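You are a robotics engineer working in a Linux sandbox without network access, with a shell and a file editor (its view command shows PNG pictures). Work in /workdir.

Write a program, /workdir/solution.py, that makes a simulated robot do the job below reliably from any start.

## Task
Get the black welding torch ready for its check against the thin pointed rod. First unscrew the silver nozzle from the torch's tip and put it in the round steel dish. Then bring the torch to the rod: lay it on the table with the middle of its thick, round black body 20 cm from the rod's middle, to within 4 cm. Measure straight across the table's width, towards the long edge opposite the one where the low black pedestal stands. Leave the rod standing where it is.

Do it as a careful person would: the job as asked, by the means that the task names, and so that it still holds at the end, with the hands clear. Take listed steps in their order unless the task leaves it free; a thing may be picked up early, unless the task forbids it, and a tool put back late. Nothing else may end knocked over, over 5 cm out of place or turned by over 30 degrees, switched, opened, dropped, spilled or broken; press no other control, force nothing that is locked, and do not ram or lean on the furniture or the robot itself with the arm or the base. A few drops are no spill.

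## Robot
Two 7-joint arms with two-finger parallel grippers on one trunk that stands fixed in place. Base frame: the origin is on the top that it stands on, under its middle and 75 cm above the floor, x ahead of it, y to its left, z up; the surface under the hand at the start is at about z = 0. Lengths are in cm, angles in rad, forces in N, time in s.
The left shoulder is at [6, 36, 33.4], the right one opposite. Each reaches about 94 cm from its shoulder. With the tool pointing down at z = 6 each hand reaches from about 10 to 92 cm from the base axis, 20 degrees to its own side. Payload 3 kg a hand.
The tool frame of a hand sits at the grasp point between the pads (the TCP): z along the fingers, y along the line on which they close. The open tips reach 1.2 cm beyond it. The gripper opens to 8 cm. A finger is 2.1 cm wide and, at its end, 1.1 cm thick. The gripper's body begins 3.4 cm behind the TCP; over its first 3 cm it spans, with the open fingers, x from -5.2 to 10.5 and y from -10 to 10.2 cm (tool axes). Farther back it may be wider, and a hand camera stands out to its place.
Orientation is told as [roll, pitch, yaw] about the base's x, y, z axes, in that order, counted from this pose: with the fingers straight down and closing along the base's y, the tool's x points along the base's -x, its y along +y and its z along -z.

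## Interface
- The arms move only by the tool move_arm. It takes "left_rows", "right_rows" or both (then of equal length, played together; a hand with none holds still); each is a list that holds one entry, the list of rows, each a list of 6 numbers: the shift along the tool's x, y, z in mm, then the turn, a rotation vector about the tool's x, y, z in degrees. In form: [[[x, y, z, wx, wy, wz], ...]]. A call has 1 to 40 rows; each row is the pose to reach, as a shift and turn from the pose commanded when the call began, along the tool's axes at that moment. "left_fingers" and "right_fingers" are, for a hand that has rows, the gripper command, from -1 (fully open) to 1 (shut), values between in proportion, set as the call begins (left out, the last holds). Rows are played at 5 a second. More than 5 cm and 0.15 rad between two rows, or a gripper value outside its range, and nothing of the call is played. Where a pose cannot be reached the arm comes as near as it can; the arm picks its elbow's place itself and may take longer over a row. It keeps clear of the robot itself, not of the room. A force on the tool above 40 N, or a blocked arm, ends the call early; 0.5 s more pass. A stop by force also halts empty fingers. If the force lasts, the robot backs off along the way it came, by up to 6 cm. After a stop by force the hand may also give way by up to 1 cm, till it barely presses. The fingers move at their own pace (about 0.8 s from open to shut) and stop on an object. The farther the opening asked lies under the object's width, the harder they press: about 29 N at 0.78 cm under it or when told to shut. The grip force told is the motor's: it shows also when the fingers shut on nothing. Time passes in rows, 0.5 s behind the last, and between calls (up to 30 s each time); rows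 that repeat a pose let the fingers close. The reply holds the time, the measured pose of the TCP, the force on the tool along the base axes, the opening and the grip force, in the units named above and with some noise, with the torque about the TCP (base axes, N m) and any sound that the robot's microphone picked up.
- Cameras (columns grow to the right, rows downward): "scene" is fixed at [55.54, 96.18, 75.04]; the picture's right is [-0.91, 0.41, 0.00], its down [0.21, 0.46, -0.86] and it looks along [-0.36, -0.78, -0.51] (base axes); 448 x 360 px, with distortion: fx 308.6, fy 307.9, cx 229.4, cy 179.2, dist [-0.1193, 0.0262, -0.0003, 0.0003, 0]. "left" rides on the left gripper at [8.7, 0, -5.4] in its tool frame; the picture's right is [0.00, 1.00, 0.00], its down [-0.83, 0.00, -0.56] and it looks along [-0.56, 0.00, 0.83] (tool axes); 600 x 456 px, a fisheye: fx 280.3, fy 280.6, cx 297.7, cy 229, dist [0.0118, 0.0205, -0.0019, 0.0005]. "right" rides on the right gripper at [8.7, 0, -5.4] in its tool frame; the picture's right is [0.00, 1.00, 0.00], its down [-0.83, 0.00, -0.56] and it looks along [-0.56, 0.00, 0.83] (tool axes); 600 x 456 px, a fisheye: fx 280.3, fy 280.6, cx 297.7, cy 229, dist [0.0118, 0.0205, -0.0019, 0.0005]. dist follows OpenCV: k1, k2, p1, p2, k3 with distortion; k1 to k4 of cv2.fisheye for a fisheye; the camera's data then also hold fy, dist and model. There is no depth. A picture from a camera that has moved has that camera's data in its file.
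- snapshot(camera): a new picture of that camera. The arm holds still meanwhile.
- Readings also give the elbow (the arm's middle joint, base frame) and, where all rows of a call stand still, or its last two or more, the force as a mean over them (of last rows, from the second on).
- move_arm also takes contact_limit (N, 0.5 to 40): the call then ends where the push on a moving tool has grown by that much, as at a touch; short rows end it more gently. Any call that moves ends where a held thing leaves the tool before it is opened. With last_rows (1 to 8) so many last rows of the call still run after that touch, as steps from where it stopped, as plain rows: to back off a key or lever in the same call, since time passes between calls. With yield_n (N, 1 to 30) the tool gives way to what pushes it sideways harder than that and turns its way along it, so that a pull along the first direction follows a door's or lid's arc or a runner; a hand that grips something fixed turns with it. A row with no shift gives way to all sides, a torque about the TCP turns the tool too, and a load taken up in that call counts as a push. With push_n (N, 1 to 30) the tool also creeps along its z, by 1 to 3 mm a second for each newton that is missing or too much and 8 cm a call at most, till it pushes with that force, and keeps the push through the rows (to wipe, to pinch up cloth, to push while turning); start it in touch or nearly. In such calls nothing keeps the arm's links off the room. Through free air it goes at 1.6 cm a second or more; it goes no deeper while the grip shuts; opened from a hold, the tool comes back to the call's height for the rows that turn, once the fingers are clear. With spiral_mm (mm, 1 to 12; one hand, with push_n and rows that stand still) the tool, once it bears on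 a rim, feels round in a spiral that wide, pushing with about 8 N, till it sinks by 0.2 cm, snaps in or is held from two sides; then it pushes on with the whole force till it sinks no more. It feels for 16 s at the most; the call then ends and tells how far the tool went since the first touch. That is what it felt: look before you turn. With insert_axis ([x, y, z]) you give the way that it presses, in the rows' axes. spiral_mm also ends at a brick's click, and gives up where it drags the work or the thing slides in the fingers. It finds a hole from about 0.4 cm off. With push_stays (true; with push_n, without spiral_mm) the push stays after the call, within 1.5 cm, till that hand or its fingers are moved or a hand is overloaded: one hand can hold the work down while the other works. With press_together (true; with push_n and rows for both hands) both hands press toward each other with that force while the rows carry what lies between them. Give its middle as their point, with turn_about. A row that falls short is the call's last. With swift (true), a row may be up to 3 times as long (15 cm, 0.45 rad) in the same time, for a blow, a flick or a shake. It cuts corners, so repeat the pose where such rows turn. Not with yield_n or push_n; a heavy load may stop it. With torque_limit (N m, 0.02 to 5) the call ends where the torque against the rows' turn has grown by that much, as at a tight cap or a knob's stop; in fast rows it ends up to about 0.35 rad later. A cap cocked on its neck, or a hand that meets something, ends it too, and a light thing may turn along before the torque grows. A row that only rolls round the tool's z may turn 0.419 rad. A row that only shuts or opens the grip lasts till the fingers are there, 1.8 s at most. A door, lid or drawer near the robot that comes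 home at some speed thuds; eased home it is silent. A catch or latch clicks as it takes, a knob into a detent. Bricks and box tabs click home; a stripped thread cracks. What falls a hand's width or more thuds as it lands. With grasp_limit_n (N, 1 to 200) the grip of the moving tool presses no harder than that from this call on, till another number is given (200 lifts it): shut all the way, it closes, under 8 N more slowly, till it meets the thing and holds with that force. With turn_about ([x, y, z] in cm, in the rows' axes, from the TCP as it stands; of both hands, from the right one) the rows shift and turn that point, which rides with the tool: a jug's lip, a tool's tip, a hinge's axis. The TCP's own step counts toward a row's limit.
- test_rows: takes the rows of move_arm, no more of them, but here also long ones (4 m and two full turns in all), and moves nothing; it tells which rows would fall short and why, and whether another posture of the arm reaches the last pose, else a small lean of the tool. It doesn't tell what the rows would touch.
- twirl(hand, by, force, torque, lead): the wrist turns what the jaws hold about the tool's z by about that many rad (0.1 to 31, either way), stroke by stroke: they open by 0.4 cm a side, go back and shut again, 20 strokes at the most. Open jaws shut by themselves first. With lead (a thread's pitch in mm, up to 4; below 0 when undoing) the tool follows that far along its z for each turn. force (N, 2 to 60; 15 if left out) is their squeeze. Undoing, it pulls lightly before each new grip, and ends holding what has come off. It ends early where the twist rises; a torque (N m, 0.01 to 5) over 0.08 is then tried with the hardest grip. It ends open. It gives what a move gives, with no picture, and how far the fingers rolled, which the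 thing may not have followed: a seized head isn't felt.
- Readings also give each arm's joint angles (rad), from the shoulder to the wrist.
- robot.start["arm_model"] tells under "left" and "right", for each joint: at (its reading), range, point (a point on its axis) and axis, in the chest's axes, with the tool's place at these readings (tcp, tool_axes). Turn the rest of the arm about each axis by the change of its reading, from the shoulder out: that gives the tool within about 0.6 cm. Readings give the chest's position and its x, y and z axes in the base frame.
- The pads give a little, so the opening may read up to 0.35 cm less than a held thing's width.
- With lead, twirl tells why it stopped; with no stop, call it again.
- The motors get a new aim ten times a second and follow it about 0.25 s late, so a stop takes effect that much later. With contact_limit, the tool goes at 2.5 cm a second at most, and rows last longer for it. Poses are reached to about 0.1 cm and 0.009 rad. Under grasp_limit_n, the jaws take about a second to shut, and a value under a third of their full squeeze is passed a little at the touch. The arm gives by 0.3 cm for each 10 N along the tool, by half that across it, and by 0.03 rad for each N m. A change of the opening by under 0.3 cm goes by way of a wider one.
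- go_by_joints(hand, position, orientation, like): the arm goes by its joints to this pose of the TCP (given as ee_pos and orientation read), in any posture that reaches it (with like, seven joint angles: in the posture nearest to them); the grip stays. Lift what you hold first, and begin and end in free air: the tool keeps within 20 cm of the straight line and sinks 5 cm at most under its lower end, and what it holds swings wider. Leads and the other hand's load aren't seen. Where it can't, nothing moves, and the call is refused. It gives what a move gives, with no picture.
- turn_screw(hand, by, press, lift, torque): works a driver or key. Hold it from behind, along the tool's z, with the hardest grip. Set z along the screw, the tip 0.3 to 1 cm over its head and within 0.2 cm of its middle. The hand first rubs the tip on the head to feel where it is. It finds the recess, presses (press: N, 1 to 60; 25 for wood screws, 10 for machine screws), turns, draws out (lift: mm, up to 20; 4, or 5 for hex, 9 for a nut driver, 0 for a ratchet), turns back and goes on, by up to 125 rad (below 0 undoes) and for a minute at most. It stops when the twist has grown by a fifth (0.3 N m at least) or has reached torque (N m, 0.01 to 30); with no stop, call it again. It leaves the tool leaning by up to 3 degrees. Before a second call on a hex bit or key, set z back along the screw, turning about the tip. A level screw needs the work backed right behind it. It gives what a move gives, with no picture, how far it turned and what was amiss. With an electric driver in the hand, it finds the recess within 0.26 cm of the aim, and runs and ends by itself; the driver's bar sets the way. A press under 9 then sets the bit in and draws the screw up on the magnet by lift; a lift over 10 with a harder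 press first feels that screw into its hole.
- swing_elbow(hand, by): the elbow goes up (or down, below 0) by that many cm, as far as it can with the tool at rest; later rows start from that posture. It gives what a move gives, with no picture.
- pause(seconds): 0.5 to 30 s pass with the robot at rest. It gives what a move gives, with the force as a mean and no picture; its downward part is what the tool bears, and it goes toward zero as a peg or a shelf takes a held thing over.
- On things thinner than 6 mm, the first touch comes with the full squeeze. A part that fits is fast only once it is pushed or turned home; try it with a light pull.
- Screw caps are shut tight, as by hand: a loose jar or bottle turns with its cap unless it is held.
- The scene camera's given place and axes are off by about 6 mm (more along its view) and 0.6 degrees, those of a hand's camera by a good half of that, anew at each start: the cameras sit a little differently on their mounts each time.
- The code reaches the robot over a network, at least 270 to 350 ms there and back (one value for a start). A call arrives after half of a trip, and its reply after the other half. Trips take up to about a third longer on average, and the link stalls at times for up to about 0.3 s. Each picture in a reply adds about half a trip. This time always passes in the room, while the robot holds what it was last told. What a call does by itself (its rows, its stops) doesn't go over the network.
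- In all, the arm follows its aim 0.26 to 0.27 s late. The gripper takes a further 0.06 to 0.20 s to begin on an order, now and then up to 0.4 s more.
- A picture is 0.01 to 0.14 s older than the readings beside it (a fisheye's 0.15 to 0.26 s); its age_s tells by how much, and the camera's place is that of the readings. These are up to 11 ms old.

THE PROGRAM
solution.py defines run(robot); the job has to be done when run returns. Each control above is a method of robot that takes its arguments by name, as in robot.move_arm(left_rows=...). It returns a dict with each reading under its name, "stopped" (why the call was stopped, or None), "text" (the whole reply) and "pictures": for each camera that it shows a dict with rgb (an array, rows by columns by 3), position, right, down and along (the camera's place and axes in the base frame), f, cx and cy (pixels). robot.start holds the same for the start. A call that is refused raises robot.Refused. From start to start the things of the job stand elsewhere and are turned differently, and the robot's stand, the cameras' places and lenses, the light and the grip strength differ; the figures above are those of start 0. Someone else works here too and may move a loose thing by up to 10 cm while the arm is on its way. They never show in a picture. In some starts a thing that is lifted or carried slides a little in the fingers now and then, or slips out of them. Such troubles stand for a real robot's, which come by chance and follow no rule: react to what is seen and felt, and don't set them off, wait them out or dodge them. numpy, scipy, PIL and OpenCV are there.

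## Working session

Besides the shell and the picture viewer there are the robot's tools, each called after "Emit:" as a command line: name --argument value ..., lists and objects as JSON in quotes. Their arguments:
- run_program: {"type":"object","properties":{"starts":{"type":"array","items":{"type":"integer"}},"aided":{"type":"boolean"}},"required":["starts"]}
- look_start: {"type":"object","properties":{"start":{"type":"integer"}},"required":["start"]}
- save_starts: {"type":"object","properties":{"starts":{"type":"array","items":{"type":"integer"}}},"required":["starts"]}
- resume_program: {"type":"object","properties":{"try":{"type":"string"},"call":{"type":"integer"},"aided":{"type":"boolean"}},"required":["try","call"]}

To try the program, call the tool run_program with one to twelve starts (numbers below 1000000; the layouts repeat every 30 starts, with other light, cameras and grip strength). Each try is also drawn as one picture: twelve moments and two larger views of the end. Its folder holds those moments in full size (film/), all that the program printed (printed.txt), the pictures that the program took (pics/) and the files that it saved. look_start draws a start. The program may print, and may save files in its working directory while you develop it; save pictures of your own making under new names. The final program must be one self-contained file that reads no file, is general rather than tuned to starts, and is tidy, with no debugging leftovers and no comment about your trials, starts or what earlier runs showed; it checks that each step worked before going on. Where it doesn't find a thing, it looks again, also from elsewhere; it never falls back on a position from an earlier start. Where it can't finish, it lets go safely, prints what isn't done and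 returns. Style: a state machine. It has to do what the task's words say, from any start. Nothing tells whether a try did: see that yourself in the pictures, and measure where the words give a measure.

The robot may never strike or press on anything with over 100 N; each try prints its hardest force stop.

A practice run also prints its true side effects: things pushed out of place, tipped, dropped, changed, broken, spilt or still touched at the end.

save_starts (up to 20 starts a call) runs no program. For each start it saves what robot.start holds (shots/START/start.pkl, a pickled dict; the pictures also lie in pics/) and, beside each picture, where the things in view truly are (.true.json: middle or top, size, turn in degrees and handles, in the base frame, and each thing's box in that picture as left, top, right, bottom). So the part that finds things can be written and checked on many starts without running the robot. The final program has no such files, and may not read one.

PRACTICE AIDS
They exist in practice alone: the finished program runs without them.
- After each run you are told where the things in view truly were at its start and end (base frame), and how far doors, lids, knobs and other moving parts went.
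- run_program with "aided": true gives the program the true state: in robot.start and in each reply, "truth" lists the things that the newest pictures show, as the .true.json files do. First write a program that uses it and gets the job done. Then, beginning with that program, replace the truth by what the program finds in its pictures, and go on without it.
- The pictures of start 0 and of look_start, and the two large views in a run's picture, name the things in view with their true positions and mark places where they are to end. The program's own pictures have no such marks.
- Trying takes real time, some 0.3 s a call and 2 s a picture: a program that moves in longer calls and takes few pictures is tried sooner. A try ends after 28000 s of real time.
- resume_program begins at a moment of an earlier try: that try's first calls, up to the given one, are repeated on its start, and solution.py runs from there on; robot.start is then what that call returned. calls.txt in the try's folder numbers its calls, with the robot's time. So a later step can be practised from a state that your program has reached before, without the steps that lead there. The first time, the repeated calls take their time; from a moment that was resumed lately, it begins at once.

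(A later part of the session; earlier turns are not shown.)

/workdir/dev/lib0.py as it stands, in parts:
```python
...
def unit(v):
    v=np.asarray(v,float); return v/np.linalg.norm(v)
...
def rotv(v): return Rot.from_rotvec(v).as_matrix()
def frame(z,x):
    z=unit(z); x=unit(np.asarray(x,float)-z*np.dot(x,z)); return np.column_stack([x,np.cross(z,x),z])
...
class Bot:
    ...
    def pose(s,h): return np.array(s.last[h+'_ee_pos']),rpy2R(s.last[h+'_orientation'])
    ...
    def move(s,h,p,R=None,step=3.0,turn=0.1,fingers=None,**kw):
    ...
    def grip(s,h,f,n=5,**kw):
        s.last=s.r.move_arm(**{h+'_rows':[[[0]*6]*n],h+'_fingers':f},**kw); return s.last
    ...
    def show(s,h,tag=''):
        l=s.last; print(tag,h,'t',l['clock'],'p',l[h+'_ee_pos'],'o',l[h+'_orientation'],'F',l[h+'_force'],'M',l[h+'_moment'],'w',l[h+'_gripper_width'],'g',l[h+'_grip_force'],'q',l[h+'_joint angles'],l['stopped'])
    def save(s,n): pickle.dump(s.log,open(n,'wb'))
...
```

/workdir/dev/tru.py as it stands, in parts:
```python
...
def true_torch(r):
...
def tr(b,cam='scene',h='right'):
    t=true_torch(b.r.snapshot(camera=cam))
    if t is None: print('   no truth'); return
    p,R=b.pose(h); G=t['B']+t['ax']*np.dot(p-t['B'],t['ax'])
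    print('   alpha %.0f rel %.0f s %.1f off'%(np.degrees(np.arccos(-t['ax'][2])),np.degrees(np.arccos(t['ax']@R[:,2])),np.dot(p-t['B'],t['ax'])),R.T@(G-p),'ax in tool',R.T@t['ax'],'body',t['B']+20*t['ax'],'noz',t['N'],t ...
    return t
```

Emit:
resume_program --try "runs/007_start1" --call 21 --aided true

```text
start 1: the program ran to its end; ended at 65 s after 21 calls; force stops 0; side effects: torch is still touched; picture: runs/008_start1/film.png
truly, at the start (base frame, cm): welding torch middle [51.9, -21.4, 3.9], turned -19.0 degrees; gas nozzle middle [47.4, -5.9, 1.1], turned -19.0 degrees; steel parts dish middle [48.1, 40.1, 2.1], turned -72.0 degrees; welding table top top [30.0, 15.0, 0.0], turned -90.0 degrees; contact tip middle [50.6, 40.9, 1.7], turned 33.0 degrees; contact tip middle [49.0, 40.4, 1.7], turned 28.0 degrees; contact tip middle [47.3, 39.8, 1.7], turned 23.0 degrees; contact tip middle [45.7, 39.3, 1.7], turned 18.0 degrees
truly, at the end (base frame, cm): welding torch middle [53.1, -25.9, 11.6], turned -17.0 degrees; gas nozzle middle [48.7, -12.2, 19.7], turned -17.0 degrees; steel parts dish middle [48.1, 40.1, 2.1], turned -72.0 degrees; welding table top top [30.0, 15.0, 0.0], turned -90.0 degrees; thin pointed rod middle [34.0, 7.8, 6.9], turned -78.0 degrees
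 left t 38.9 p [49.64, -13.06, 22.0] o [0.007, 1.008, 1.114] F [-1.8, 0.8, 0.0] M [0.01, 0.08, 0.01] w 1.9 g 28.1 q [0.349, 0.476, 0.333, 1.89, 1.122, 0.969, 0.983] None
     [53.5, -26.2, 12.2] -19.0 59 [49.7, -12.9, 21.1] -19.0 59 d 16.45
3 Mz 0.18 [-1.1, 0.1, 0.0] 1.9 28.0 [1.5, -2.6, -7.1] [-0.05, 0.16, 0.0]
     [53.4, -26.2, 12.2] -19.0 60 [49.6, -12.9, 21.0] -19.0 60 d 16.39
6 Mz 0.24 [-0.8, 0.2, 0.3] 1.9 27.6 [3.3, -0.5, -8.3] [-0.09, 0.2, 0.07]
     [53.5, -26.2, 12.2] -19.0 60 [49.7, -12.9, 21.1] -19.0 60 d 16.45
10 Mz 0.18 [-0.5, -2.4, -0.1] 1.9 28.2 [1.7, 1.1, -8.3] [-0.11, 0.15, 0.09]
     [53.4, -26.1, 12.2] -19.0 60 [49.6, -12.8, 21.0] -19.0 60 d 16.39
20 Mz 0.13 [1.2, -3.7, 0.8] 1.84 27.9 [-0.8, 3.9, -8.4] [-0.12, 0.07, 0.13]
     [53.3, -26.0, 12.1] -19.0 60 [49.4, -12.7, 20.9] -19.0 60 d 16.42
STOP stopped in row 7 (left hand): the held thing left the tool; the commanded pose is now the measured one
40 Mz 0.01 [0.1, -0.3, -1.3] 0.04 22.1 [-0.4, 3.6, -4.4] [0.09, 0.07, 0.05]
     [53.2, -25.8, 11.7] -18.0 62 [48.9, -12.3, 19.8] -18.0 62 d 16.32
short left 0.1 0.052
70 Mz 0.03 [-0.3, -0.6, 1.6] 0.04 21.9 [-0.8, 4.4, -5.4] [0.04, 0.12, 0.13]
     [53.1, -25.8, 11.6] -17.0 62 [48.7, -12.2, 19.7] -17.0 62 d 16.43
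short left 0.08 0.568
100 Mz -0.01 [0.5, 0.7, 0.3] 0.04 21.6 [-1.8, 3.9, -6.0] [0.09, 0.04, 0.11]
     [53.1, -25.8, 11.6] -17.0 62 [48.7, -12.2, 19.7] -17.0 62 d 16.43
['clock: 64.6', 'fingers rolled: 0.0', 'strokes: 0', 'stopped: the jaws are shut, and hold nothing'] the jaws are shut, and hold nothing
twirl left t 64.6 p [49.66, -12.98, 21.94] o [0.004, 1.009, 1.119] F [0.8, 0.2, 0.1] M [-0.02, 0.02, 0.01] w 0.0 g 19.7 q [1.349, 0.63, -0.852, 1.873, 1.578, 1.407, 0.894] the jaws are shut, and hold nothing
     [53.1, -25.9, 11.6] -17.0 62 [48.7, -12.2, 19.7] -17.0 62 d 16.51
```

```bash
cd /workdir; cat > dev/e5.py <<'E'
def run(robot):
    b=Bot(robot); g='left'; h='right'
    def info(tag=''):
        T={x['name']:x for x in robot.snapshot(camera=g)['truth']}; t,n=T['welding torch'],T['gas nozzle']; l=b.last; p,R=b.pose(g)
        print(tag,t['centre'],t['yaw'],t['tilt'],'noz',n['yaw'],n['tilt'],'in tool',R.T@(n['centre']-p),'d %.2f'%np.linalg.norm(np.array(t['centre'])-n['centre']),'w',l['left_gripper_width'],l['left_force'],'R',l['right_ee_pos'],l['right_force'],l['right_moment'],l['right_gripper_width'])
    b.last=robot.pause(seconds=0.5); info('0')
    b.last=robot.pause(seconds=5); info('5s')
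    for k in range(8):
        r=robot.twirl(hand=g,by=-1.5 if k<3 else -5.5,lead=-1.5,torque=1.0,force=60); b.last=r; print([l for l in r['text'].split('\n') if not l.startswith(('left_','right_','chest'))],r['stopped']); info('tw')
        if b.last['left_gripper_width']<2.1: break
E
cat dev/lib0.py dev/tru.py dev/e5.py > solution.py
```

```text
(no output)
```

Emit:
resume_program --try "runs/007_start1" --call 21 --aided true

```text
start 1: the program ran to its end; ended at 68 s after 8 calls; force stops 0; side effects: torch is still touched; torch/cap is still touched; picture: runs/009_start1/film.png
truly, at the start (base frame, cm): welding torch middle [51.9, -21.4, 3.9], turned -19.0 degrees; gas nozzle middle [47.4, -5.9, 1.1], turned -19.0 degrees; steel parts dish middle [48.1, 40.1, 2.1], turned -72.0 degrees; welding table top top [30.0, 15.0, 0.0], turned -90.0 degrees; contact tip middle [50.6, 40.9, 1.7], turned 33.0 degrees; contact tip middle [49.0, 40.4, 1.7], turned 28.0 degrees; contact tip middle [47.3, 39.8, 1.7], turned 23.0 degrees; contact tip middle [45.7, 39.3, 1.7], turned 18.0 degrees
truly, at the end (base frame, cm): welding torch middle [53.2, -25.9, 11.9], turned -16.0 degrees; gas nozzle middle [48.5, -12.6, 20.4], turned -15.0 degrees; steel parts dish middle [48.1, 40.1, 2.1], turned -72.0 degrees; welding table top top [30.0, 15.0, 0.0], turned -90.0 degrees; thin pointed rod middle [34.0, 7.8, 6.9], turned -78.0 degrees
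0 [53.4, -26.1, 12.2] -19.0 59 noz -19.0 59 in tool [-0.96  0.25  0.4 ] d 16.42 w 8.03 [0.4, -0.5, 0.3] R [50.8, -28.73, 10.51] [0.1, 0.6, -9.2] [0.19, 0.05, 0.11] 3.65
5s [53.4, -26.1, 12.2] -19.0 59 noz -19.0 59 in tool [-0.96  0.25  0.4 ] d 16.42 w 8.03 [0.0, -0.7, 0.3] R [50.8, -28.73, 10.51] [0.7, 0.3, -8.1] [0.14, 0.05, 0.07] 3.65
['clock: 63.9', 'fingers rolled: -0.541', 'strokes: 2', 'stopped: it turns too hard, or the strokes slip, at about 0.35 N m'] it turns too hard, or the strokes slip, at about 0.35 N m
tw [53.3, -26.0, 12.0] -17.0 61 noz -16.0 61 in tool [-1.6  -0.42  0.98] d 16.39 w 3.01 [0.3, 1.0, -0.7] R [50.81, -28.74, 10.41] [1.0, -1.5, -11.4] [0.15, 0.17, -0.03] 3.61
['clock: 67.0', 'fingers rolled: 0.0', 'strokes: 0', 'stopped: the jaws are shut, and hold nothing'] the jaws are shut, and hold nothing
tw [53.2, -25.9, 11.9] -16.0 61 noz -15.0 61 in tool [-2.   -0.17  1.08] d 16.47 w 0.0 [0.7, -0.5, 1.3] R [50.75, -28.61, 10.37] [-1.1, 3.1, -10.9] [0.15, 0.06, 0.16] 3.61
```

```bash
cd /workdir; python3 - <<'E'
s=open('dev/e5.py').read()
s=s.replace("    b.last=robot.pause(seconds=5); info('5s')\n","    t=tr(b); n=t['R'][:,2]; b.move(g,t['N']+0.3*n,frame(-n,[0,0,1])); info('c')\n")
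open('dev/e5.py','w').write(s)
E
cat dev/lib0.py dev/tru.py dev/e5.py > solution.py
```

```text
(no output)
```

Emit:
resume_program --try "runs/007_start1" --call 21 --aided true

```text
start 1: the program ran to its end; ended at 169 s after 15 calls; force stops 0; side effects: torch is still touched; torch/cap is still touched; picture: runs/010_start1/film.png
truly, at the start (base frame, cm): welding torch middle [51.9, -21.4, 3.9], turned -19.0 degrees; gas nozzle middle [47.4, -5.9, 1.1], turned -19.0 degrees; steel parts dish middle [48.1, 40.1, 2.1], turned -72.0 degrees; welding table top top [30.0, 15.0, 0.0], turned -90.0 degrees; contact tip middle [50.6, 40.9, 1.7], turned 33.0 degrees; contact tip middle [49.0, 40.4, 1.7], turned 28.0 degrees; contact tip middle [47.3, 39.8, 1.7], turned 23.0 degrees; contact tip middle [45.7, 39.3, 1.7], turned 18.0 degrees
truly, at the end (base frame, cm): welding torch middle [52.9, -25.8, 11.9], turned -15.0 degrees; gas nozzle middle [48.0, -12.6, 20.3], turned -15.0 degrees; steel parts dish middle [48.1, 40.1, 2.1], turned -72.0 degrees; welding table top top [30.0, 15.0, 0.0], turned -90.0 degrees; thin pointed rod middle [34.0, 7.8, 6.9], turned -78.0 degrees
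0 [53.4, -26.1, 12.2] -19.0 59 noz -19.0 59 in tool [-0.96  0.25  0.4 ] d 16.42 w 8.03 [0.4, -0.5, 0.3] R [50.8, -28.73, 10.51] [0.1, 0.6, -9.2] [0.19, 0.05, 0.11] 3.65
   alpha 58 rel 74 s 12.7 off [-0.03  0.25  0.11] ax in tool [ 0.96 -0.01  0.27] body [ 52.78 -34.53   6.59] noz [ 49.5 -12.8  21. ] [0.38 0.77 0.52] c0.00
c [53.4, -26.1, 12.2] -19.0 59 noz -19.0 59 in tool [-0.1  -0.03  0.32] d 16.42 w 8.03 [0.3, 0.2, 0.2] R [50.8, -28.73, 10.51] [0.6, 0.8, -9.0] [0.19, 0.04, 0.12] 3.65
['clock: 53.0', 'fingers rolled: -1.501', 'strokes: 2'] None
tw [53.4, -26.1, 12.2] -19.0 59 noz -19.0 59 in tool [ 0.03 -0.    0.34] d 16.42 w 2.98 [0.2, 0.1, -0.4] R [50.79, -28.71, 10.51] [0.7, 0.4, -7.8] [0.09, 0.01, 0.1] 3.65
['clock: 75.3', 'fingers rolled: -1.501', 'strokes: 2'] None
tw [53.4, -26.1, 12.2] -19.0 60 noz -19.0 60 in tool [ 0.02 -0.14  0.28] d 16.39 w 3.0 [-0.1, -0.2, 0.5] R [50.78, -28.71, 10.52] [-0.7, 0.4, -7.2] [0.08, 0.08, 0.04] 3.65
['clock: 90.3', 'fingers rolled: -1.501', 'strokes: 2'] None
tw [53.4, -26.1, 12.2] -19.0 60 noz -19.0 60 in tool [-0.02 -0.03  0.33] d 16.42 w 3.13 [-0.4, -0.6, -0.1] R [50.78, -28.7, 10.53] [-0.1, 1.6, -6.9] [0.05, 0.07, 0.05] 3.65
['clock: 124.9', 'fingers rolled: -5.498', 'strokes: 3'] None
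tw [53.3, -26.0, 12.0] -18.0 60 noz -18.0 60 in tool [-0.08  0.43  0.51] d 16.47 w 3.13 [-0.4, 0.3, -0.3] R [50.68, -28.63, 10.44] [-0.7, 3.1, -2.3] [-0.08, 0.01, -0.01] 3.63
['clock: 168.6', 'fingers rolled: -4.765', 'strokes: 3', 'stopped: the grip shut on nothing'] the grip shut on nothing
tw [52.9, -25.8, 11.9] -15.0 61 noz -15.0 61 in tool [2.06 0.23 1.24] d 16.40 w 0.0 [1.5, 0.9, -1.1] R [50.57, -28.57, 10.33] [-3.0, 2.5, -1.0] [0.11, 0.01, 0.12] 3.62
```

```bash
cd /workdir; cat > dev/e5.py <<'E'
def run(robot):
    b=Bot(robot); g='left'; h='right'
    def info(tag=''):
        T={x['name']:x for x in robot.snapshot(camera=g)['truth']}; t,n=T['welding torch'],T['gas nozzle']; l=b.last; p,R=b.pose(g)
        print(tag,t['yaw'],t['tilt'],'noz',n['yaw'],n['tilt'],'in tool',R.T@(n['centre']-p),'d %.2f'%np.linalg.norm(np.array(t['centre'])-n['centre']),'w',l['left_gripper_width'],'F',R.T@l['left_force'],'M',R.T@l['left_moment'],'R',l['right_moment'])
    b.last=robot.pause(seconds=0.5)
    t=tr(b); n=t['R'][:,2]; p=t['N']+0.3*n; R=frame(-n,[0,0,1]); b.move(g,p,R); info('c')
    b.grip(g,1,8); info('g')
    for a in (-3,-6,-10,-15,-25,-40,-30,-20,-10,0,15):
        b.move(g,p,R@rotv([0,0,np.radians(a)]),turn=0.05); b.last=robot.pause(seconds=0.5); info(str(a))
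E
cat dev/lib0.py dev/tru.py dev/e5.py > solution.py
```

```text
(no output)
```

Emit:
resume_program --try "runs/007_start1" --call 21 --aided true

```text
start 1: the program ran to its end; ended at 81 s after 39 calls; force stops 0; side effects: torch is still touched; torch/cap is still touched; picture: runs/011_start1/film.png
truly, at the start (base frame, cm): welding torch middle [51.9, -21.4, 3.9], turned -19.0 degrees; gas nozzle middle [47.4, -5.9, 1.1], turned -19.0 degrees; steel parts dish middle [48.1, 40.1, 2.1], turned -72.0 degrees; welding table top top [30.0, 15.0, 0.0], turned -90.0 degrees; contact tip middle [50.6, 40.9, 1.7], turned 33.0 degrees; contact tip middle [49.0, 40.4, 1.7], turned 28.0 degrees; contact tip middle [47.3, 39.8, 1.7], turned 23.0 degrees; contact tip middle [45.7, 39.3, 1.7], turned 18.0 degrees
truly, at the end (base frame, cm): welding torch middle [53.4, -26.1, 12.2], turned -19.0 degrees; gas nozzle middle [49.5, -12.8, 20.9], turned -19.0 degrees; steel parts dish middle [48.1, 40.1, 2.1], turned -72.0 degrees; welding table top top [30.0, 15.0, 0.0], turned -90.0 degrees; thin pointed rod middle [34.0, 7.8, 6.9], turned -78.0 degrees
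   alpha 58 rel 74 s 12.7 off [-0.03  0.25  0.11] ax in tool [ 0.96 -0.01  0.27] body [ 52.78 -34.53   6.59] noz [ 49.5 -12.8  21. ] [0.38 0.77 0.52] c0.00
c -19.0 59 noz -19.0 59 in tool [-0.06  0.04  0.28] d 16.42 w 8.03 F [ 0.54 -0.49  0.31] M [ 0.01 -0.   -0.05] R [0.1, 0.01, 0.08]
g -19.0 59 noz -19.0 59 in tool [-0.02 -0.02  0.41] d 16.42 w 1.91 F [-1.32  0.34 -0.83] M [-0.04 -0.01 -0.01] R [0.22, 0.02, 0.04]
-3 -19.0 60 noz -19.0 60 in tool [-0.03 -0.01  0.39] d 16.36 w 1.91 F [ 1.33  0.95 -1.61] M [-0.06  0.07  0.16] R [0.04, 0.11, 0.15]
-6 -19.0 59 noz -19.0 59 in tool [ 0.05 -0.02  0.4 ] d 16.42 w 1.91 F [-0.02  0.65 -2.64] M [ 0.02 -0.01  0.19] R [0.18, 0.13, 0.14]
-10 -19.0 59 noz -19.0 59 in tool [0.12 0.05 0.35] d 16.47 w 1.9 F [-0.62  0.46 -2.61] M [ 0.04 -0.06  0.12] R [0.06, -0.02, 0.25]
-15 -19.0 59 noz -19.0 59 in tool [ 0.07 -0.03  0.38] d 16.42 w 1.9 F [-0.13  1.94 -3.43] M [-0.05 -0.05  0.12] R [0.07, 0.05, 0.2]
-25 -19.0 59 noz -19.0 59 in tool [ 0.03 -0.01  0.38] d 16.42 w 1.9 F [-0.51  1.87 -2.36] M [-0.23 -0.11  0.1 ] R [0.08, 0.07, 0.21]
-40 -19.0 59 noz -19.0 59 in tool [ 0.11 -0.01  0.35] d 16.42 w 1.91 F [ 0.28  1.7  -1.32] M [-0.11 -0.01  0.09] R [0.1, -0.01, 0.1]
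-30 -19.0 59 noz -19.0 59 in tool [ 0.09 -0.05  0.33] d 16.39 w 1.9 F [ 0.27  0.98 -0.54] M [-0.1   0.   -0.04] R [0.02, -0.08, 0.11]
-20 -19.0 59 noz -19.0 59 in tool [-0.06 -0.03  0.33] d 16.45 w 1.9 F [ 1.2  -0.02  0.11] M [-0.12  0.12 -0.16] R [0.04, -0.13, -0.05]
-10 -19.0 59 noz -19.0 59 in tool [-0.02 -0.05  0.35] d 16.39 w 1.9 F [0.54 1.2  2.  ] M [-0.2   0.02  0.01] R [0.07, 0.01, -0.01]
0 -19.0 59 noz -19.0 59 in tool [-0.02 -0.02  0.35] d 16.34 w 1.9 F [ 1.66 -1.54  1.37] M [-0.12  0.1  -0.21] R [0.05, -0.17, -0.04]
15 -19.0 60 noz -19.0 60 in tool [-0.1   0.02  0.37] d 16.36 w 1.9 F [0.77 0.4  0.08] M [0.01 0.02 0.03] R [0.01, 0.0, 0.1]
```

```bash
cd /workdir; python3 - <<'E'
import cv2,glob,numpy as np
f=sorted(glob.glob('runs/011_start1/pics/*_left.png')); print(len(f))
g=sorted(glob.glob('runs/010_start1/pics/*_left.png')); print(len(g))
fs=[f[-12],f[-9],f[-6],f[-1],g[-5],g[-2]]
a=[cv2.resize(cv2.imread(x)[230:450,230:370],None,fx=2.2,fy=2.2,interpolation=cv2.INTER_CUBIC) for x in fs]
cv2.imwrite('v/a.png',(255*(np.hstack(a)/255.)**0.7).astype(np.uint8))
E
cat runs/011_start1/pics/$(ls runs/011_start1/pics | grep left | grep json | tail -1) | cut -c1-900; ls runs/011_start1/pics | tail -3
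```

```text
13
7
{"position": [47.62, -11.3, 31.03], "right": [-0.8069, 0.5447, -0.2284], "down": [0.5882, 0.7057, -0.3949], "along": [-0.0539, -0.453, -0.8899], "f": 280.3, "cx": 297.7, "cy": 229.0, "fy": 280.6, "dist": [0.0118, 0.0205, -0.0019, 0.0005], "model": "fisheye", "age_s": 0.175}
070_left.png
074_left.json
074_left.png
```

View /workdir/v/a.png

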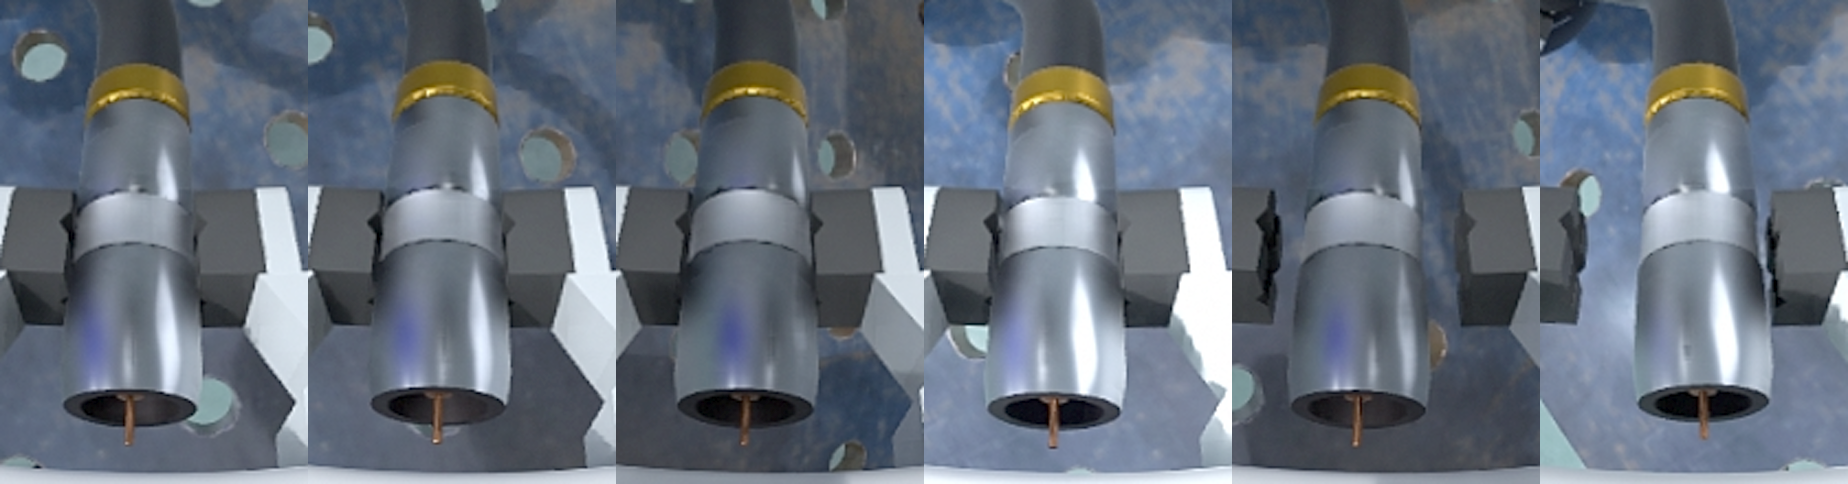

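```bash
cd /workdir; cat > dev/e5.py <<'E'
def run(robot):
    b=Bot(robot); g='left'; h='right'
    def info(tag=''):
        T={x['name']:x for x in robot.snapshot(camera=g)['truth']}; t,n=T['welding torch'],T['gas nozzle']; l=b.last; p,R=b.pose(g)
        print(tag,t['yaw'],t['tilt'],'noz',n['yaw'],n['tilt'],'in tool',R.T@(n['centre']-p),'d %.2f'%np.linalg.norm(np.array(t['centre'])-n['centre']),'w',l['left_gripper_width'],'M',R.T@l['left_moment'],n['foot_top_z'])
    b.last=robot.pause(seconds=0.5)
    for z in (0.3,1.8,-0.5):
        t=true_torch(robot.snapshot(camera=g)); n=t['R'][:,2]; p=t['N']+z*n; R=frame(-n,[0,0,1]); b.move(g,p,R)
        b.grip(g,1,8); info('g %.1f'%z)
        for lim in (0.2,0.3,0.4,0.55,0.8):
            R1=b.pose(g)[1]
            b.last=robot.move_arm(left_rows=[[[0,0,0,0,0,-3.0*k] for k in range(1,9)]],torque_limit=lim); print('  ',lim,np.degrees(Rot.from_matrix(R1.T@b.pose(g)[1]).as_rotvec()[2]).round(1),(b.last['stopped'] or '')[:110],R1.T@b.last['left_moment'])
        info('e'); b.grip(g,-0.3,5)
E
cat dev/lib0.py dev/tru.py dev/e5.py > solution.py
```

```text
(no output)
```

Emit:
resume_program --try "runs/007_start1" --call 21 --aided true

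```text
start 1: the program ran to its end; ended at 96 s after 34 calls; force stops 0; side effects: torch is still touched; picture: runs/012_start1/film.png
truly, at the start (base frame, cm): welding torch middle [51.9, -21.4, 3.9], turned -19.0 degrees; gas nozzle middle [47.4, -5.9, 1.1], turned -19.0 degrees; steel parts dish middle [48.1, 40.1, 2.1], turned -72.0 degrees; welding table top top [30.0, 15.0, 0.0], turned -90.0 degrees; contact tip middle [50.6, 40.9, 1.7], turned 33.0 degrees; contact tip middle [49.0, 40.4, 1.7], turned 28.0 degrees; contact tip middle [47.3, 39.8, 1.7], turned 23.0 degrees; contact tip middle [45.7, 39.3, 1.7], turned 18.0 degrees
truly, at the end (base frame, cm): welding torch middle [53.3, -25.9, 11.8], turned -18.0 degrees; gas nozzle middle [49.1, -12.4, 20.2], turned -18.0 degrees; steel parts dish middle [48.1, 40.1, 2.1], turned -72.0 degrees; welding table top top [30.0, 15.0, 0.0], turned -90.0 degrees; thin pointed rod middle [34.0, 7.8, 6.9], turned -78.0 degrees
g 0.3 -19.0 59 noz -19.0 59 in tool [-0.04 -0.02  0.32] d 16.42 w 1.89 M [-0.04 -0.   -0.03] [18.6, 23.3]
   0.2 -3.6 stopped in row 3 (left hand): the torque grew by the amount asked; the commanded pose is now the measured one [-0.03  0.01 -0.12]
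   0.3 -23.2  [-0.14  0.04  0.23]
   0.4 -23.8  [-0.07  0.09  0.25]
   0.55 -17.8  [-0.25 -0.15 -0.01]
   0.8 -0.6  [-0.2  -0.2   0.01]
e -18.0 60 noz -18.0 60 in tool [-0.24  0.03  0.45] d 16.47 w 1.89 M [-0.2  -0.2   0.01] [18.6, 23.2]
g 1.8 -18.0 60 noz -18.0 60 in tool [0.06 0.01 1.82] d 16.34 w 1.91 M [-0.03  0.06  0.  ] [18.4, 23.0]
   0.2 -4.9 stopped in row 3 (left hand): the torque grew by the amount asked; the commanded pose is now the measured one [-0.02  0.01 -0.12]
   0.3 -23.4  [-0.14 -0.05  0.18]
   0.4 -24.1  [-0.09  0.06  0.26]
   0.55 -17.2  [-0.13  0.02  0.11]
   0.8 -0.5  [-0.02 -0.02  0.14]
e -18.0 61 noz -18.0 61 in tool [-0.16 -0.02  1.8 ] d 16.39 w 1.92 M [-0.02 -0.02  0.14] [18.1, 22.7]
g -0.5 -18.0 61 noz -18.0 61 in tool [-0.09  0.05 -0.33] d 16.47 w 1.9 M [-0.1   0.1  -0.03] [18.1, 22.7]
   0.2 -3.0 stopped in row 3 (left hand): the torque grew by the amount asked; the commanded pose is now the measured one [ 0.01  0.01 -0.05]
   0.3 -23.4  [ 0.07 -0.    0.27]
   0.4 -23.9  [ 0.01 -0.13  0.22]
   0.55 -19.9  [-0.1   0.09  0.09]
   0.8 -0.1  [-0.07  0.03  0.14]
e -18.0 61 noz -18.0 61 in tool [-0.26 -0.03 -0.29] d 16.45 w 1.9 M [-0.07  0.03  0.14] [18.0, 22.6]
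```

```bash
cd /workdir; cat > dev/e5.py <<'E'
def run(robot):
    b=Bot(robot); g='left'; h='right'
    def info(tag=''):
        T={x['name']:x for x in robot.snapshot(camera=g)['truth']}; t,n=T['welding torch'],T['gas nozzle']; l=b.last; p,R=b.pose(g)
        print(tag,t['yaw'],t['tilt'],'noz',n['yaw'],n['tilt'],'in tool',R.T@(n['centre']-p),'d %.2f'%np.linalg.norm(np.array(t['centre'])-n['centre']),'w',l['left_gripper_width'],l['left_grip_force'],'M',R.T@l['left_moment'],'q7',l['left_joint angles'][6])
    b.last=robot.pause(seconds=0.5)
    t=true_torch(robot.snapshot(camera=g)); n0=t['R'][:,2]
    def centre(z=0.3):
        t=true_torch(robot.snapshot(camera=g)); p=t['N']+z*n0; R=frame(-n0,[0,0,1])@rotv([0,0,1.2]); b.move(g,p,R)
    for name,lim,st,nr in (('lim70',70,3.,8),('lim199',199,3.,8),('fast',200,23.9,4),('slow',200,0.3,30)):
        centre(); b.grip(g,1,8,grasp_limit_n=lim); info(name)
        for tl in (0.3,0.4):
            R1=b.pose(g)[1]
            b.last=robot.move_arm(left_rows=[[[0,0,0,0,0,-st*k] for k in range(1,nr+1)]],torque_limit=tl); print('  ',tl,np.degrees(Rot.from_matrix(R1.T@b.pose(g)[1]).as_rotvec()[2]).round(1),(b.last['stopped'] or '')[:80],R1.T@b.last['left_moment'])
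            if not b.last['stopped']: break
        info('e'); b.grip(g,-0.3,5)
    centre(); b.grip(g,1,8); R1=b.pose(g)[1]
    b.last=robot.move_arm(left_rows=[[[0,0,0,0,0,5.*k] for k in range(1,15)]]); print(R1.T@b.last['left_moment']); info('positive')
E
cat dev/lib0.py dev/tru.py dev/e5.py > solution.py
```

```text
(no output)
```

Emit:
resume_program --try "runs/007_start1" --call 21 --aided true

```text
start 1: the program ran to its end; ended at 103 s after 35 calls; force stops 0; side effects: torch is still touched; torch/cap is still touched; picture: runs/013_start1/film.png
truly, at the start (base frame, cm): welding torch middle [51.9, -21.4, 3.9], turned -19.0 degrees; gas nozzle middle [47.4, -5.9, 1.1], turned -19.0 degrees; steel parts dish middle [48.1, 40.1, 2.1], turned -72.0 degrees; welding table top top [30.0, 15.0, 0.0], turned -90.0 degrees; contact tip middle [50.6, 40.9, 1.7], turned 33.0 degrees; contact tip middle [49.0, 40.4, 1.7], turned 28.0 degrees; contact tip middle [47.3, 39.8, 1.7], turned 23.0 degrees; contact tip middle [45.7, 39.3, 1.7], turned 18.0 degrees
truly, at the end (base frame, cm): welding torch middle [53.4, -26.1, 12.3], turned -19.0 degrees; gas nozzle middle [49.6, -12.9, 21.2], turned -19.0 degrees; steel parts dish middle [48.1, 40.1, 2.1], turned -72.0 degrees; welding table top top [30.0, 15.0, 0.0], turned -90.0 degrees; thin pointed rod middle [34.0, 7.8, 6.9], turned -78.0 degrees
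lim70 -19.0 59 noz -19.0 59 in tool [0.02 0.01 0.35] d 16.42 w 1.91 28.0 M [ 0.05  0.02 -0.02] q7 -0.237
   0.3 -23.9  [ 0.03 -0.02  0.02]
e -19.0 59 noz -19.0 59 in tool [0.07 0.02 0.27] d 16.45 w 1.91 28.2 M [ 0.03 -0.    0.02] q7 0.173
lim199 -19.0 59 noz -19.0 59 in tool [-0.05 -0.04  0.34] d 16.37 w 1.89 28.1 M [ 0.   -0.02 -0.  ] q7 -0.241
   0.3 -23.8  [0.05 0.   0.04]
e -19.0 59 noz -19.0 59 in tool [-0.    0.01  0.33] d 16.37 w 1.89 28.7 M [0.04 0.02 0.04] q7 0.171
fast -19.0 59 noz -19.0 59 in tool [-0.04 -0.02  0.3 ] d 16.39 w 1.94 27.8 M [ 0.02 -0.02 -0.01] q7 -0.237
   0.3 -95.7  [-0.1   0.21  0.12]
e -18.0 59 noz -18.0 59 in tool [ 0.   -0.04  0.29] d 16.37 w 1.94 28.3 M [-0.2  -0.12  0.12] q7 1.417
slow -19.0 59 noz -19.0 59 in tool [-0.09 -0.01  0.29] d 16.37 w 1.88 27.9 M [ 0.06 -0.02  0.01] q7 -0.241
   0.3 -8.5  [ 0.1  -0.07  0.25]
e -18.0 59 noz -18.0 59 in tool [-0.    0.02  0.31] d 16.39 w 1.88 28.0 M [ 0.11 -0.05  0.25] q7 -0.099
[ 0.08  0.15 -0.21]
positive -19.0 59 noz -19.0 59 in tool [-0.07  0.02  0.23] d 16.37 w 1.93 28.1 M [ 0.17 -0.02 -0.21] q7 -1.442
```

```bash
cd /workdir; cat > dev/e5.py <<'E'
def run(robot):
    b=Bot(robot); g='left'; h='right'
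    b.last=robot.pause(seconds=0.5)
    t=true_torch(robot.snapshot(camera=g)); n0=t['R'][:,2]
    p=t['N']+0.3*n0; R=frame(-n0,[0,0,1])@rotv([0,0,1.0]); b.move(g,p,R); b.grip(g,1,8)
    out=[]
    for sg in (-1,1):
        for k in range(45):
            l=b.last=robot.move_arm(left_rows=[[[0,0,0,0,0,sg*1.5]]]); R1=b.pose(g)[1]
            out.append([np.degrees(Rot.from_matrix(R.T@R1).as_rotvec()[2]),*(R1.T@l['left_moment']),l['left_gripper_width'],*(R1.T@l['left_force']),np.array(l['right_moment'])@n0+np.cross((np.array(l['right_ee_pos'])-p)/100,l['right_force'])@n0])
    np.save('tq.npy',np.array(out))
E
cat dev/lib0.py dev/tru.py dev/e5.py > solution.py
```

```text
(no output)
```

Emit:
resume_program --try "runs/007_start1" --call 21 --aided true

```text
start 1: the program ran to its end; ended at 141 s after 94 calls; force stops 0; side effects: torch is still touched; torch/cap is still touched; picture: runs/014_start1/film.png
truly, at the start (base frame, cm): welding torch middle [51.9, -21.4, 3.9], turned -19.0 degrees; gas nozzle middle [47.4, -5.9, 1.1], turned -19.0 degrees; steel parts dish middle [48.1, 40.1, 2.1], turned -72.0 degrees; welding table top top [30.0, 15.0, 0.0], turned -90.0 degrees; contact tip middle [50.6, 40.9, 1.7], turned 33.0 degrees; contact tip middle [49.0, 40.4, 1.7], turned 28.0 degrees; contact tip middle [47.3, 39.8, 1.7], turned 23.0 degrees; contact tip middle [45.7, 39.3, 1.7], turned 18.0 degrees
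truly, at the end (base frame, cm): welding torch middle [53.3, -26.2, 12.2], turned -19.0 degrees; gas nozzle middle [49.5, -12.9, 21.0], turned -19.0 degrees; steel parts dish middle [48.1, 40.1, 2.1], turned -72.0 degrees; welding table top top [30.0, 15.0, 0.0], turned -90.0 degrees; thin pointed rod middle [34.0, 7.8, 6.9], turned -78.0 degrees
```

```bash
cd /workdir; python3 -c "
import numpy as np
a=np.load('runs/014_start1/tq.npy')
for s in (a[:45],a[45:]):
    print('ang',' '.join('%d'%round(x) for x in s[:,0])); print('Mz',' '.join('%d'%round(x*100) for x in s[:,3])); print('w',' '.join('%d'%round(x*100-190) for x in s[:,4]))
"; python3 -c "import matplotlib; print(matplotlib.__version__)"
```

```text
ang -1 -3 -4 -6 -7 -9 -10 -12 -13 -15 -16 -17 -19 -21 -22 -24 -25 -27 -28 -30 -31 -33 -34 -35 -37 -38 -40 -42 -43 -45 -46 -48 -49 -51 -52 -54 -55 -57 -58 -60 -61 -63 -64 -65 -67
Mz 17 11 9 10 8 10 0 4 12 15 16 25 21 25 16 15 10 13 9 11 8 2 5 12 20 15 27 10 22 17 17 11 12 13 10 5 1 5 13 21 22 23 19 20 21
w 2 2 2 2 2 2 -1 -1 -1 -1 -1 -1 -1 -1 5 5 5 5 5 5 5 0 0 0 0 0 0 0 0 1 1 1 1 1 1 1 1 1 1 1 1 1 1 1 3
ang -66 -65 -63 -62 -60 -59 -57 -56 -54 -53 -51 -50 -48 -47 -45 -43 -42 -41 -39 -38 -36 -35 -34 -32 -30 -29 -27 -25 -24 -23 -21 -20 -18 -17 -15 -14 -12 -11 -9 -8 -6 -5 -3 -2 0
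Mz -10 -3 -13 -13 -14 -16 -27 -21 -18 -14 -17 -7 -8 -10 -6 -7 1 -10 -13 -19 -18 -27 -25 -16 -15 -14 -10 -12 -9 -6 -7 0 -7 -15 -19 -20 -26 -8 -18 -13 -13 -9 -13 -8 -7
w 3 -2 -2 -2 -2 -2 -2 -2 -2 4 4 4 4 4 4 -1 -1 -1 -1 -1 -1 -1 -1 2 2 2 2 2 2 2 2 -3 -3 -3 -3 -3 -3 -3 -3 0 0 0 0 0 0Traceback (most recent call last):
  File "<string>", line 1, in <module>
    import matplotlib; print(matplotlib.__version__)
    ^^^^^^^^^^^^^^^^^
ModuleNotFoundError: No module named 'matplotlib'
```

```bash
cd /workdir; cat > dev/e6.py <<'E'
def hold(b,robot,s=12.6):
    h='right'; t=true_torch(robot.start); B,ax=t['B'],t['ax']; hx=unit([ax[0],ax[1],0])
    def RR(beta):
        be=np.radians(beta); return frame(hx*np.sin(be)-np.array([0,0,1.])*np.cos(be),hx)
    R=RR(29); G=B+ax*s
    b.move(h,G-R[:,2]*10,R,fingers=-0.6)
    b.move(h,G,R,step=1); b.grip(h,1,8)
    C0=B+ax*20
    for al in (85,70,60):
        a=np.radians(al); P=C0+hx*4.9*np.radians(101-al)-hx*(20-s)*np.sin(a); P[2]=max((20-s)*np.cos(a)+4.9,(26.5-s)*np.cos(a)+4.4*np.sin(a))-0.3
        b.move(h,P,RR(al-72),step=1,turn=0.05)
    return true_torch(robot.snapshot(camera='scene')) or true_torch(robot.snapshot(camera='left'))
def run(robot):
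    b=Bot(robot); g='left'; h='right'
    def info(tag=''):
        T={x['name']:x for x in robot.snapshot(camera=g)['truth']}; t,n=T['welding torch'],T['gas nozzle']; l=b.last; p,R=b.pose(g)
        print(tag,t['yaw'],t['tilt'],'noz',n['yaw'],n['tilt'],'in tool',R.T@(n['centre']-p),'d %.2f'%np.linalg.norm(np.array(t['centre'])-n['centre']),'w',l['left_gripper_width'],l['left_grip_force'],'M',R.T@l['left_moment'],'F',R.T@l['left_force'])
    t=hold(b,robot); n=t['R'][:,2]; R=frame(-n,[0,0,1])@rotv([0,0,1.0]); b.move(g,t['N']+n*8,R)
    t=true_torch(robot.snapshot(camera=g)); b.move(g,t['N']+n*0.3,R,step=1); b.grip(g,1,8); info('g'); out=[]
    for k in range(14):
        l=b.last=robot.move_arm(left_rows=[[[0,0,0,0,0,-2.5]]]); out.append(int(100*(np.array(l['left_moment'])@-n)))
    print(out); info('e'); out=[]
    for k in range(9):
        l=b.last=robot.move_arm(left_rows=[[[0,0,-2,0,0,0]]]); out.append(round(float(np.array(l['left_force'])@-n),1))
    print(out); info('pull')
E
cat dev/lib0.py dev/tru.py dev/e6.py > solution.py
```

```text
(no output)
```

Emit:
run_program --starts '[2,5,8]' --aided true

```text
start 2: the program ran to its end; ended at 54 s after 37 calls; force stops 0; side effects: torch is still touched; torch/cap is still touched; picture: runs/015_start2/film.png
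truly, at the start (base frame, cm): welding torch middle [51.9, -26.4, 3.9], turned -19.0 degrees; gas nozzle middle [47.4, -10.9, 1.1], turned -19.0 degrees; steel parts dish middle [49.1, 41.7, 2.1], turned 82.0 degrees; welding table top top [30.0, 10.0, 0.0], turned -90.0 degrees; contact tip middle [51.6, 41.4, 1.7], turned 172.0 degrees; contact tip middle [49.9, 41.6, 1.7], turned 177.0 degrees; contact tip middle [48.2, 41.8, 1.7], turned -178.0 degrees; contact tip middle [46.5, 42.0, 1.7], turned -173.0 degrees
truly, at the end (base frame, cm): welding torch middle [53.4, -30.9, 12.4], turned -19.0 degrees; gas nozzle middle [49.7, -17.8, 21.6], turned -19.0 degrees; steel parts dish middle [49.1, 41.7, 2.1], turned 82.0 degrees; welding table top top [30.0, 10.0, 0.0], turned -90.0 degrees; thin pointed rod middle [33.1, -3.0, 6.9], turned -78.0 degrees
g -19.0 59 noz -19.0 59 in tool [-0.09 -0.    0.34] d 16.40 w 1.91 20.6 M [0.1  0.03 0.05] F [ 0.1  -1.41 -1.04]
[7, 13, 6, 6, 2, 4, 16, 18, 15, 6, 10, 4, 6, 2]
e -19.0 59 noz -19.0 59 in tool [ 0.05 -0.04  0.28] d 16.45 w 1.89 21.2 M [ 0.09 -0.03  0.02] F [ 0.29 -0.99 -0.09]
[2.1, 5.9, 8.0, 9.5, 12.0, 11.1, 11.9, 11.1, 10.7]
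pull -19.0 59 noz -19.0 59 in tool [-0.12 -0.    1.12] d 16.43 w 1.9 21.0 M [ 0.02 -0.02 -0.09] F [-1.76 -5.48 10.7 ]

start 5: the program ran to its end; ended at 52 s after 37 calls; force stops 0; side effects: torch is still touched; torch/cap is still touched; picture: runs/015_start5/film.png
truly, at the start (base frame, cm): welding torch middle [51.9, -21.4, 3.9], turned -19.0 degrees; gas nozzle middle [47.4, -5.9, 1.1], turned -19.0 degrees; steel parts dish middle [57.5, 8.6, 2.1], turned -80.0 degrees; welding table top top [30.0, 15.0, 0.0], turned -90.0 degrees; contact tip middle [55.0, 8.2, 1.7], turned 10.0 degrees; contact tip middle [56.7, 8.5, 1.7], turned 15.0 degrees; contact tip middle [58.4, 8.8, 1.7], turned 20.0 degrees; contact tip middle [60.1, 9.1, 1.7], turned 25.0 degrees; thin pointed rod middle [29.7, 2.1, 6.9], turned -78.0 degrees
truly, at the end (base frame, cm): welding torch middle [53.3, -25.7, 12.3], turned -19.0 degrees; gas nozzle middle [49.4, -12.5, 21.3], turned -19.0 degrees; steel parts dish middle [57.5, 8.6, 2.1], turned -80.0 degrees; welding table top top [30.0, 15.0, 0.0], turned -90.0 degrees; thin pointed rod middle [29.7, 2.1, 6.9], turned -78.0 degrees
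g -19.0 59 noz -19.0 59 in tool [-0.08 -0.    0.36] d 16.39 w 1.94 24.5 M [ 0.1  -0.01  0.03] F [-0.09 -1.61 -0.93]
[15, 6, 11, 7, 6, 17, 21, 15, 13, 12, 12, 7, 9, 3]
e -19.0 59 noz -19.0 59 in tool [-0.08  0.05  0.34] d 16.39 w 1.91 24.9 M [0.06 0.   0.03] F [ 0.2  -0.24 -0.9 ]
[1.3, 5.0, 7.4, 8.8, 12.3, 14.5, 17.5, 17.6, 17.4]
pull -19.0 59 noz -19.0 59 in tool [-0.07 -0.02  0.64] d 16.45 w 1.88 25.2 M [-0.02  0.04 -0.11] F [-1.72 -7.8  17.32]

start 8: the program ran to its end; ended at 52 s after 37 calls; force stops 0; side effects: torch is still touched; torch/cap is still touched; picture: runs/015_start8/film.png
truly, at the start (base frame, cm): welding torch middle [51.9, -21.4, 3.9], turned -19.0 degrees; gas nozzle middle [47.4, -5.9, 1.1], turned -19.0 degrees; steel parts dish middle [42.9, 43.0, 2.1], turned 178.0 degrees; welding table top top [30.0, 15.0, 0.0], turned -90.0 degrees; thin pointed rod middle [31.0, -11.7, 6.9], turned -78.0 degrees; contact tip middle [42.8, 40.4, 1.7], turned -77.0 degrees; contact tip middle [42.9, 42.1, 1.7], turned -82.0 degrees; contact tip middle [42.9, 43.8, 1.7], turned -87.0 degrees; contact tip middle [43.0, 45.5, 1.7], turned -92.0 degrees
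truly, at the end (base frame, cm): welding torch middle [53.3, -25.8, 12.4], turned -18.0 degrees; gas nozzle middle [49.3, -12.8, 21.6], turned -18.0 degrees; steel parts dish middle [42.9, 43.0, 2.1], turned 178.0 degrees; welding table top top [30.0, 15.0, 0.0], turned -90.0 degrees; thin pointed rod middle [31.0, -11.7, 6.9], turned -78.0 degrees
g -18.0 59 noz -18.0 59 in tool [-0.04  0.01  0.32] d 16.36 w 1.92 23.0 M [ 0.01 -0.02 -0.  ] F [-0.05 -0.05  0.99]
[15, 11, 10, 8, 6, 20, 23, 19, 16, 18, 14, 13, 6, 5]
e -18.0 59 noz -18.0 59 in tool [-0.01 -0.02  0.3 ] d 16.36 w 1.9 23.2 M [-0.    0.    0.05] F [ 0.87 -0.78  0.28]
[2.5, 4.3, 7.0, 9.9, 11.0, 14.9, 16.4, 16.8, 18.4]
pull -18.0 58 noz -18.0 58 in tool [-0.09 -0.04  0.62] d 16.42 w 1.89 23.0 M [-0.1  0.  -0.1] F [-4.15 -7.11 18.25]
```

```bash
cd /workdir; cat > dev/e5.py <<'E'
def run(robot):
    b=Bot(robot); g='left'; h='right'
    def noz():
        T={x['name']:x for x in robot.snapshot(camera=g)['truth']}; return T['welding torch'],T['gas nozzle']
    b.last=robot.pause(seconds=0.5)
    t=true_torch(robot.snapshot(camera=g)); n0=t['R'][:,2]
    def trial(tag,R,off,push=0):
        N=np.array(noz()[1]['centre']); b.move(g,N-R@off,R,step=1); b.grip(g,1,8); out=[]; R1=b.pose(g)[1]; a=R1.T@n0; w=b.last['left_gripper_width']
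        if push: b.last=robot.move_arm(left_rows=[[[0]*6]*15],push_n=push,push_stays=True); print('push',R1.T@b.last['left_force'])
        for k in range(9):
            kw=dict(push_n=push,push_stays=True) if push else {}
            l=b.last=robot.move_arm(left_rows=[[[0,0,0,*(a*3.0)]]],turn_about=list(map(float,off)),**kw); p=b.pose(g)[0]
            out.append(int(-100*((np.array(l['left_moment'])+np.cross((p-N)/100,l['left_force']))@n0)))
        t,n=noz(); p,R2=b.pose(g)
        print(tag,'w',w,out,'yaw',t['yaw'],n['yaw'],'tilt',t['tilt'],n['tilt'],'in tool',R2.T@(n['centre']-p),'F',R2.T@l['left_force'],l['stopped']); b.grip(g,-0.3,5)
    R=frame(-n0,[0,0,1])@rotv([0,0,0.8])
    for x in (0.0,0.55,0.85,-0.55,-0.85): trial('x%.2f'%x,R,np.array([x,0,0.3]))
    trial('tip',R,np.array([0,0,3.2]))
    trial('push10',R,np.array([0,0,-0.3]),10)
    trial('push18',R,np.array([0,0,-0.3]),18)
E
cat dev/lib0.py dev/tru.py dev/e5.py > solution.py
```

```text
(no output)
```

Emit:
resume_program --try "runs/007_start1" --call 21 --aided true

```text
start 1: the program ran to its end; ended at 191 s after 116 calls; force stops 0; side effects: torch is still touched; picture: runs/016_start1/film.png
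truly, at the start (base frame, cm): welding torch middle [51.9, -21.4, 3.9], turned -19.0 degrees; gas nozzle middle [47.4, -5.9, 1.1], turned -19.0 degrees; steel parts dish middle [48.1, 40.1, 2.1], turned -72.0 degrees; welding table top top [30.0, 15.0, 0.0], turned -90.0 degrees; contact tip middle [50.6, 40.9, 1.7], turned 33.0 degrees; contact tip middle [49.0, 40.4, 1.7], turned 28.0 degrees; contact tip middle [47.3, 39.8, 1.7], turned 23.0 degrees; contact tip middle [45.7, 39.3, 1.7], turned 18.0 degrees
truly, at the end (base frame, cm): welding torch middle [53.3, -26.4, 11.8], turned -20.0 degrees; gas nozzle middle [49.7, -12.7, 20.1], turned -20.0 degrees; steel parts dish middle [48.1, 40.1, 2.1], turned -72.0 degrees; welding table top top [30.0, 15.0, 0.0], turned -90.0 degrees; thin pointed rod middle [34.0, 7.8, 6.9], turned -78.0 degrees
x0.00 w 1.91 [12, 20, 17, 14, 12, 8, 4, 2, 9] yaw -19.0 -19.0 tilt 59 59 in tool [0.06 0.03 0.35] F [ 0.46 -0.17 -0.55] None
x0.55 w 1.9 [13, 25, 18, 14, 8, 6, 6, 13, 18] yaw -19.0 -19.0 tilt 59 59 in tool [ 0.64 -0.    0.31] F [ 0.68  0.38 -0.11] None
x0.85 w 1.91 [10, 21, 21, 14, 10, 9, 10, 13, 11] yaw -18.0 -18.0 tilt 59 59 in tool [1.23 0.01 0.44] F [-1.75 -2.86 -0.8 ] None
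x-0.55 w 1.92 [9, 17, 23, 11, 11, 9, 8, 6, 14] yaw -19.0 -19.0 tilt 59 60 in tool [-0.39 -0.    0.36] F [-0.51  0.13 -0.1 ] None
x-0.85 w 1.92 [10, 22, 22, 21, 5, 6, 15, 18, 1] yaw -21.0 -21.0 tilt 63 63 in tool [-2.25  0.38  0.27] F [0.43 0.   0.48] stopped in row 1 (left hand): the held thing left the tool; the commanded pose is now the measured one
tip w 1.87 [9, 12, 11, 18, 10, 7, 2, 7, 10] yaw -21.0 -21.0 tilt 63 63 in tool [-0.03 -0.03  3.22] F [-0.04  0.25 -0.19] None
push [  2.82   1.71 -10.99]
push10 w 1.9 [10, 19, 19, 18, 10, 14, 11, 16, 22] yaw -20.0 -20.0 tilt 63 63 in tool [ 0.25 -0.02 -0.36] F [  0.81   4.19 -11.4 ] None
push [  3.63   3.28 -18.36]
push18 w 1.9 [14, 19, 21, 21, 14, 7, 10, 19, 21] yaw -20.0 -20.0 tilt 62 62 in tool [ 0.41 -0.01 -0.31] F [  0.27   6.14 -18.09] None
```

```bash
cd /workdir; python3 - <<'E'
s=open('dev/e5.py').read()
s=s[:s.index("    R=frame(-n0,[0,0,1])@rotv([0,0,0.8])")]+'''    N=t['N']; b.move(g,N+n0*9,b.pose(g)[1])
    zz=unit(np.array([0.7,-0.5,-0.6])); zz=unit(zz-n0*(zz@n0)); print(zz)
    R=frame(zz,n0)
    b.move(g,N+n0*9-zz*3,R); b.show(g); b.move(g,N-zz*4,R); b.show(g)
    for z in (0.0,0.9,-0.55,-1.2,-1.7,-2.2): trial('z%.2f'%z,R,np.array([0,0,z]))
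'''
open('dev/e7.py','w').write(s)
E
cat dev/lib0.py dev/tru.py dev/e7.py > solution.py
```

```text
(no output)
```

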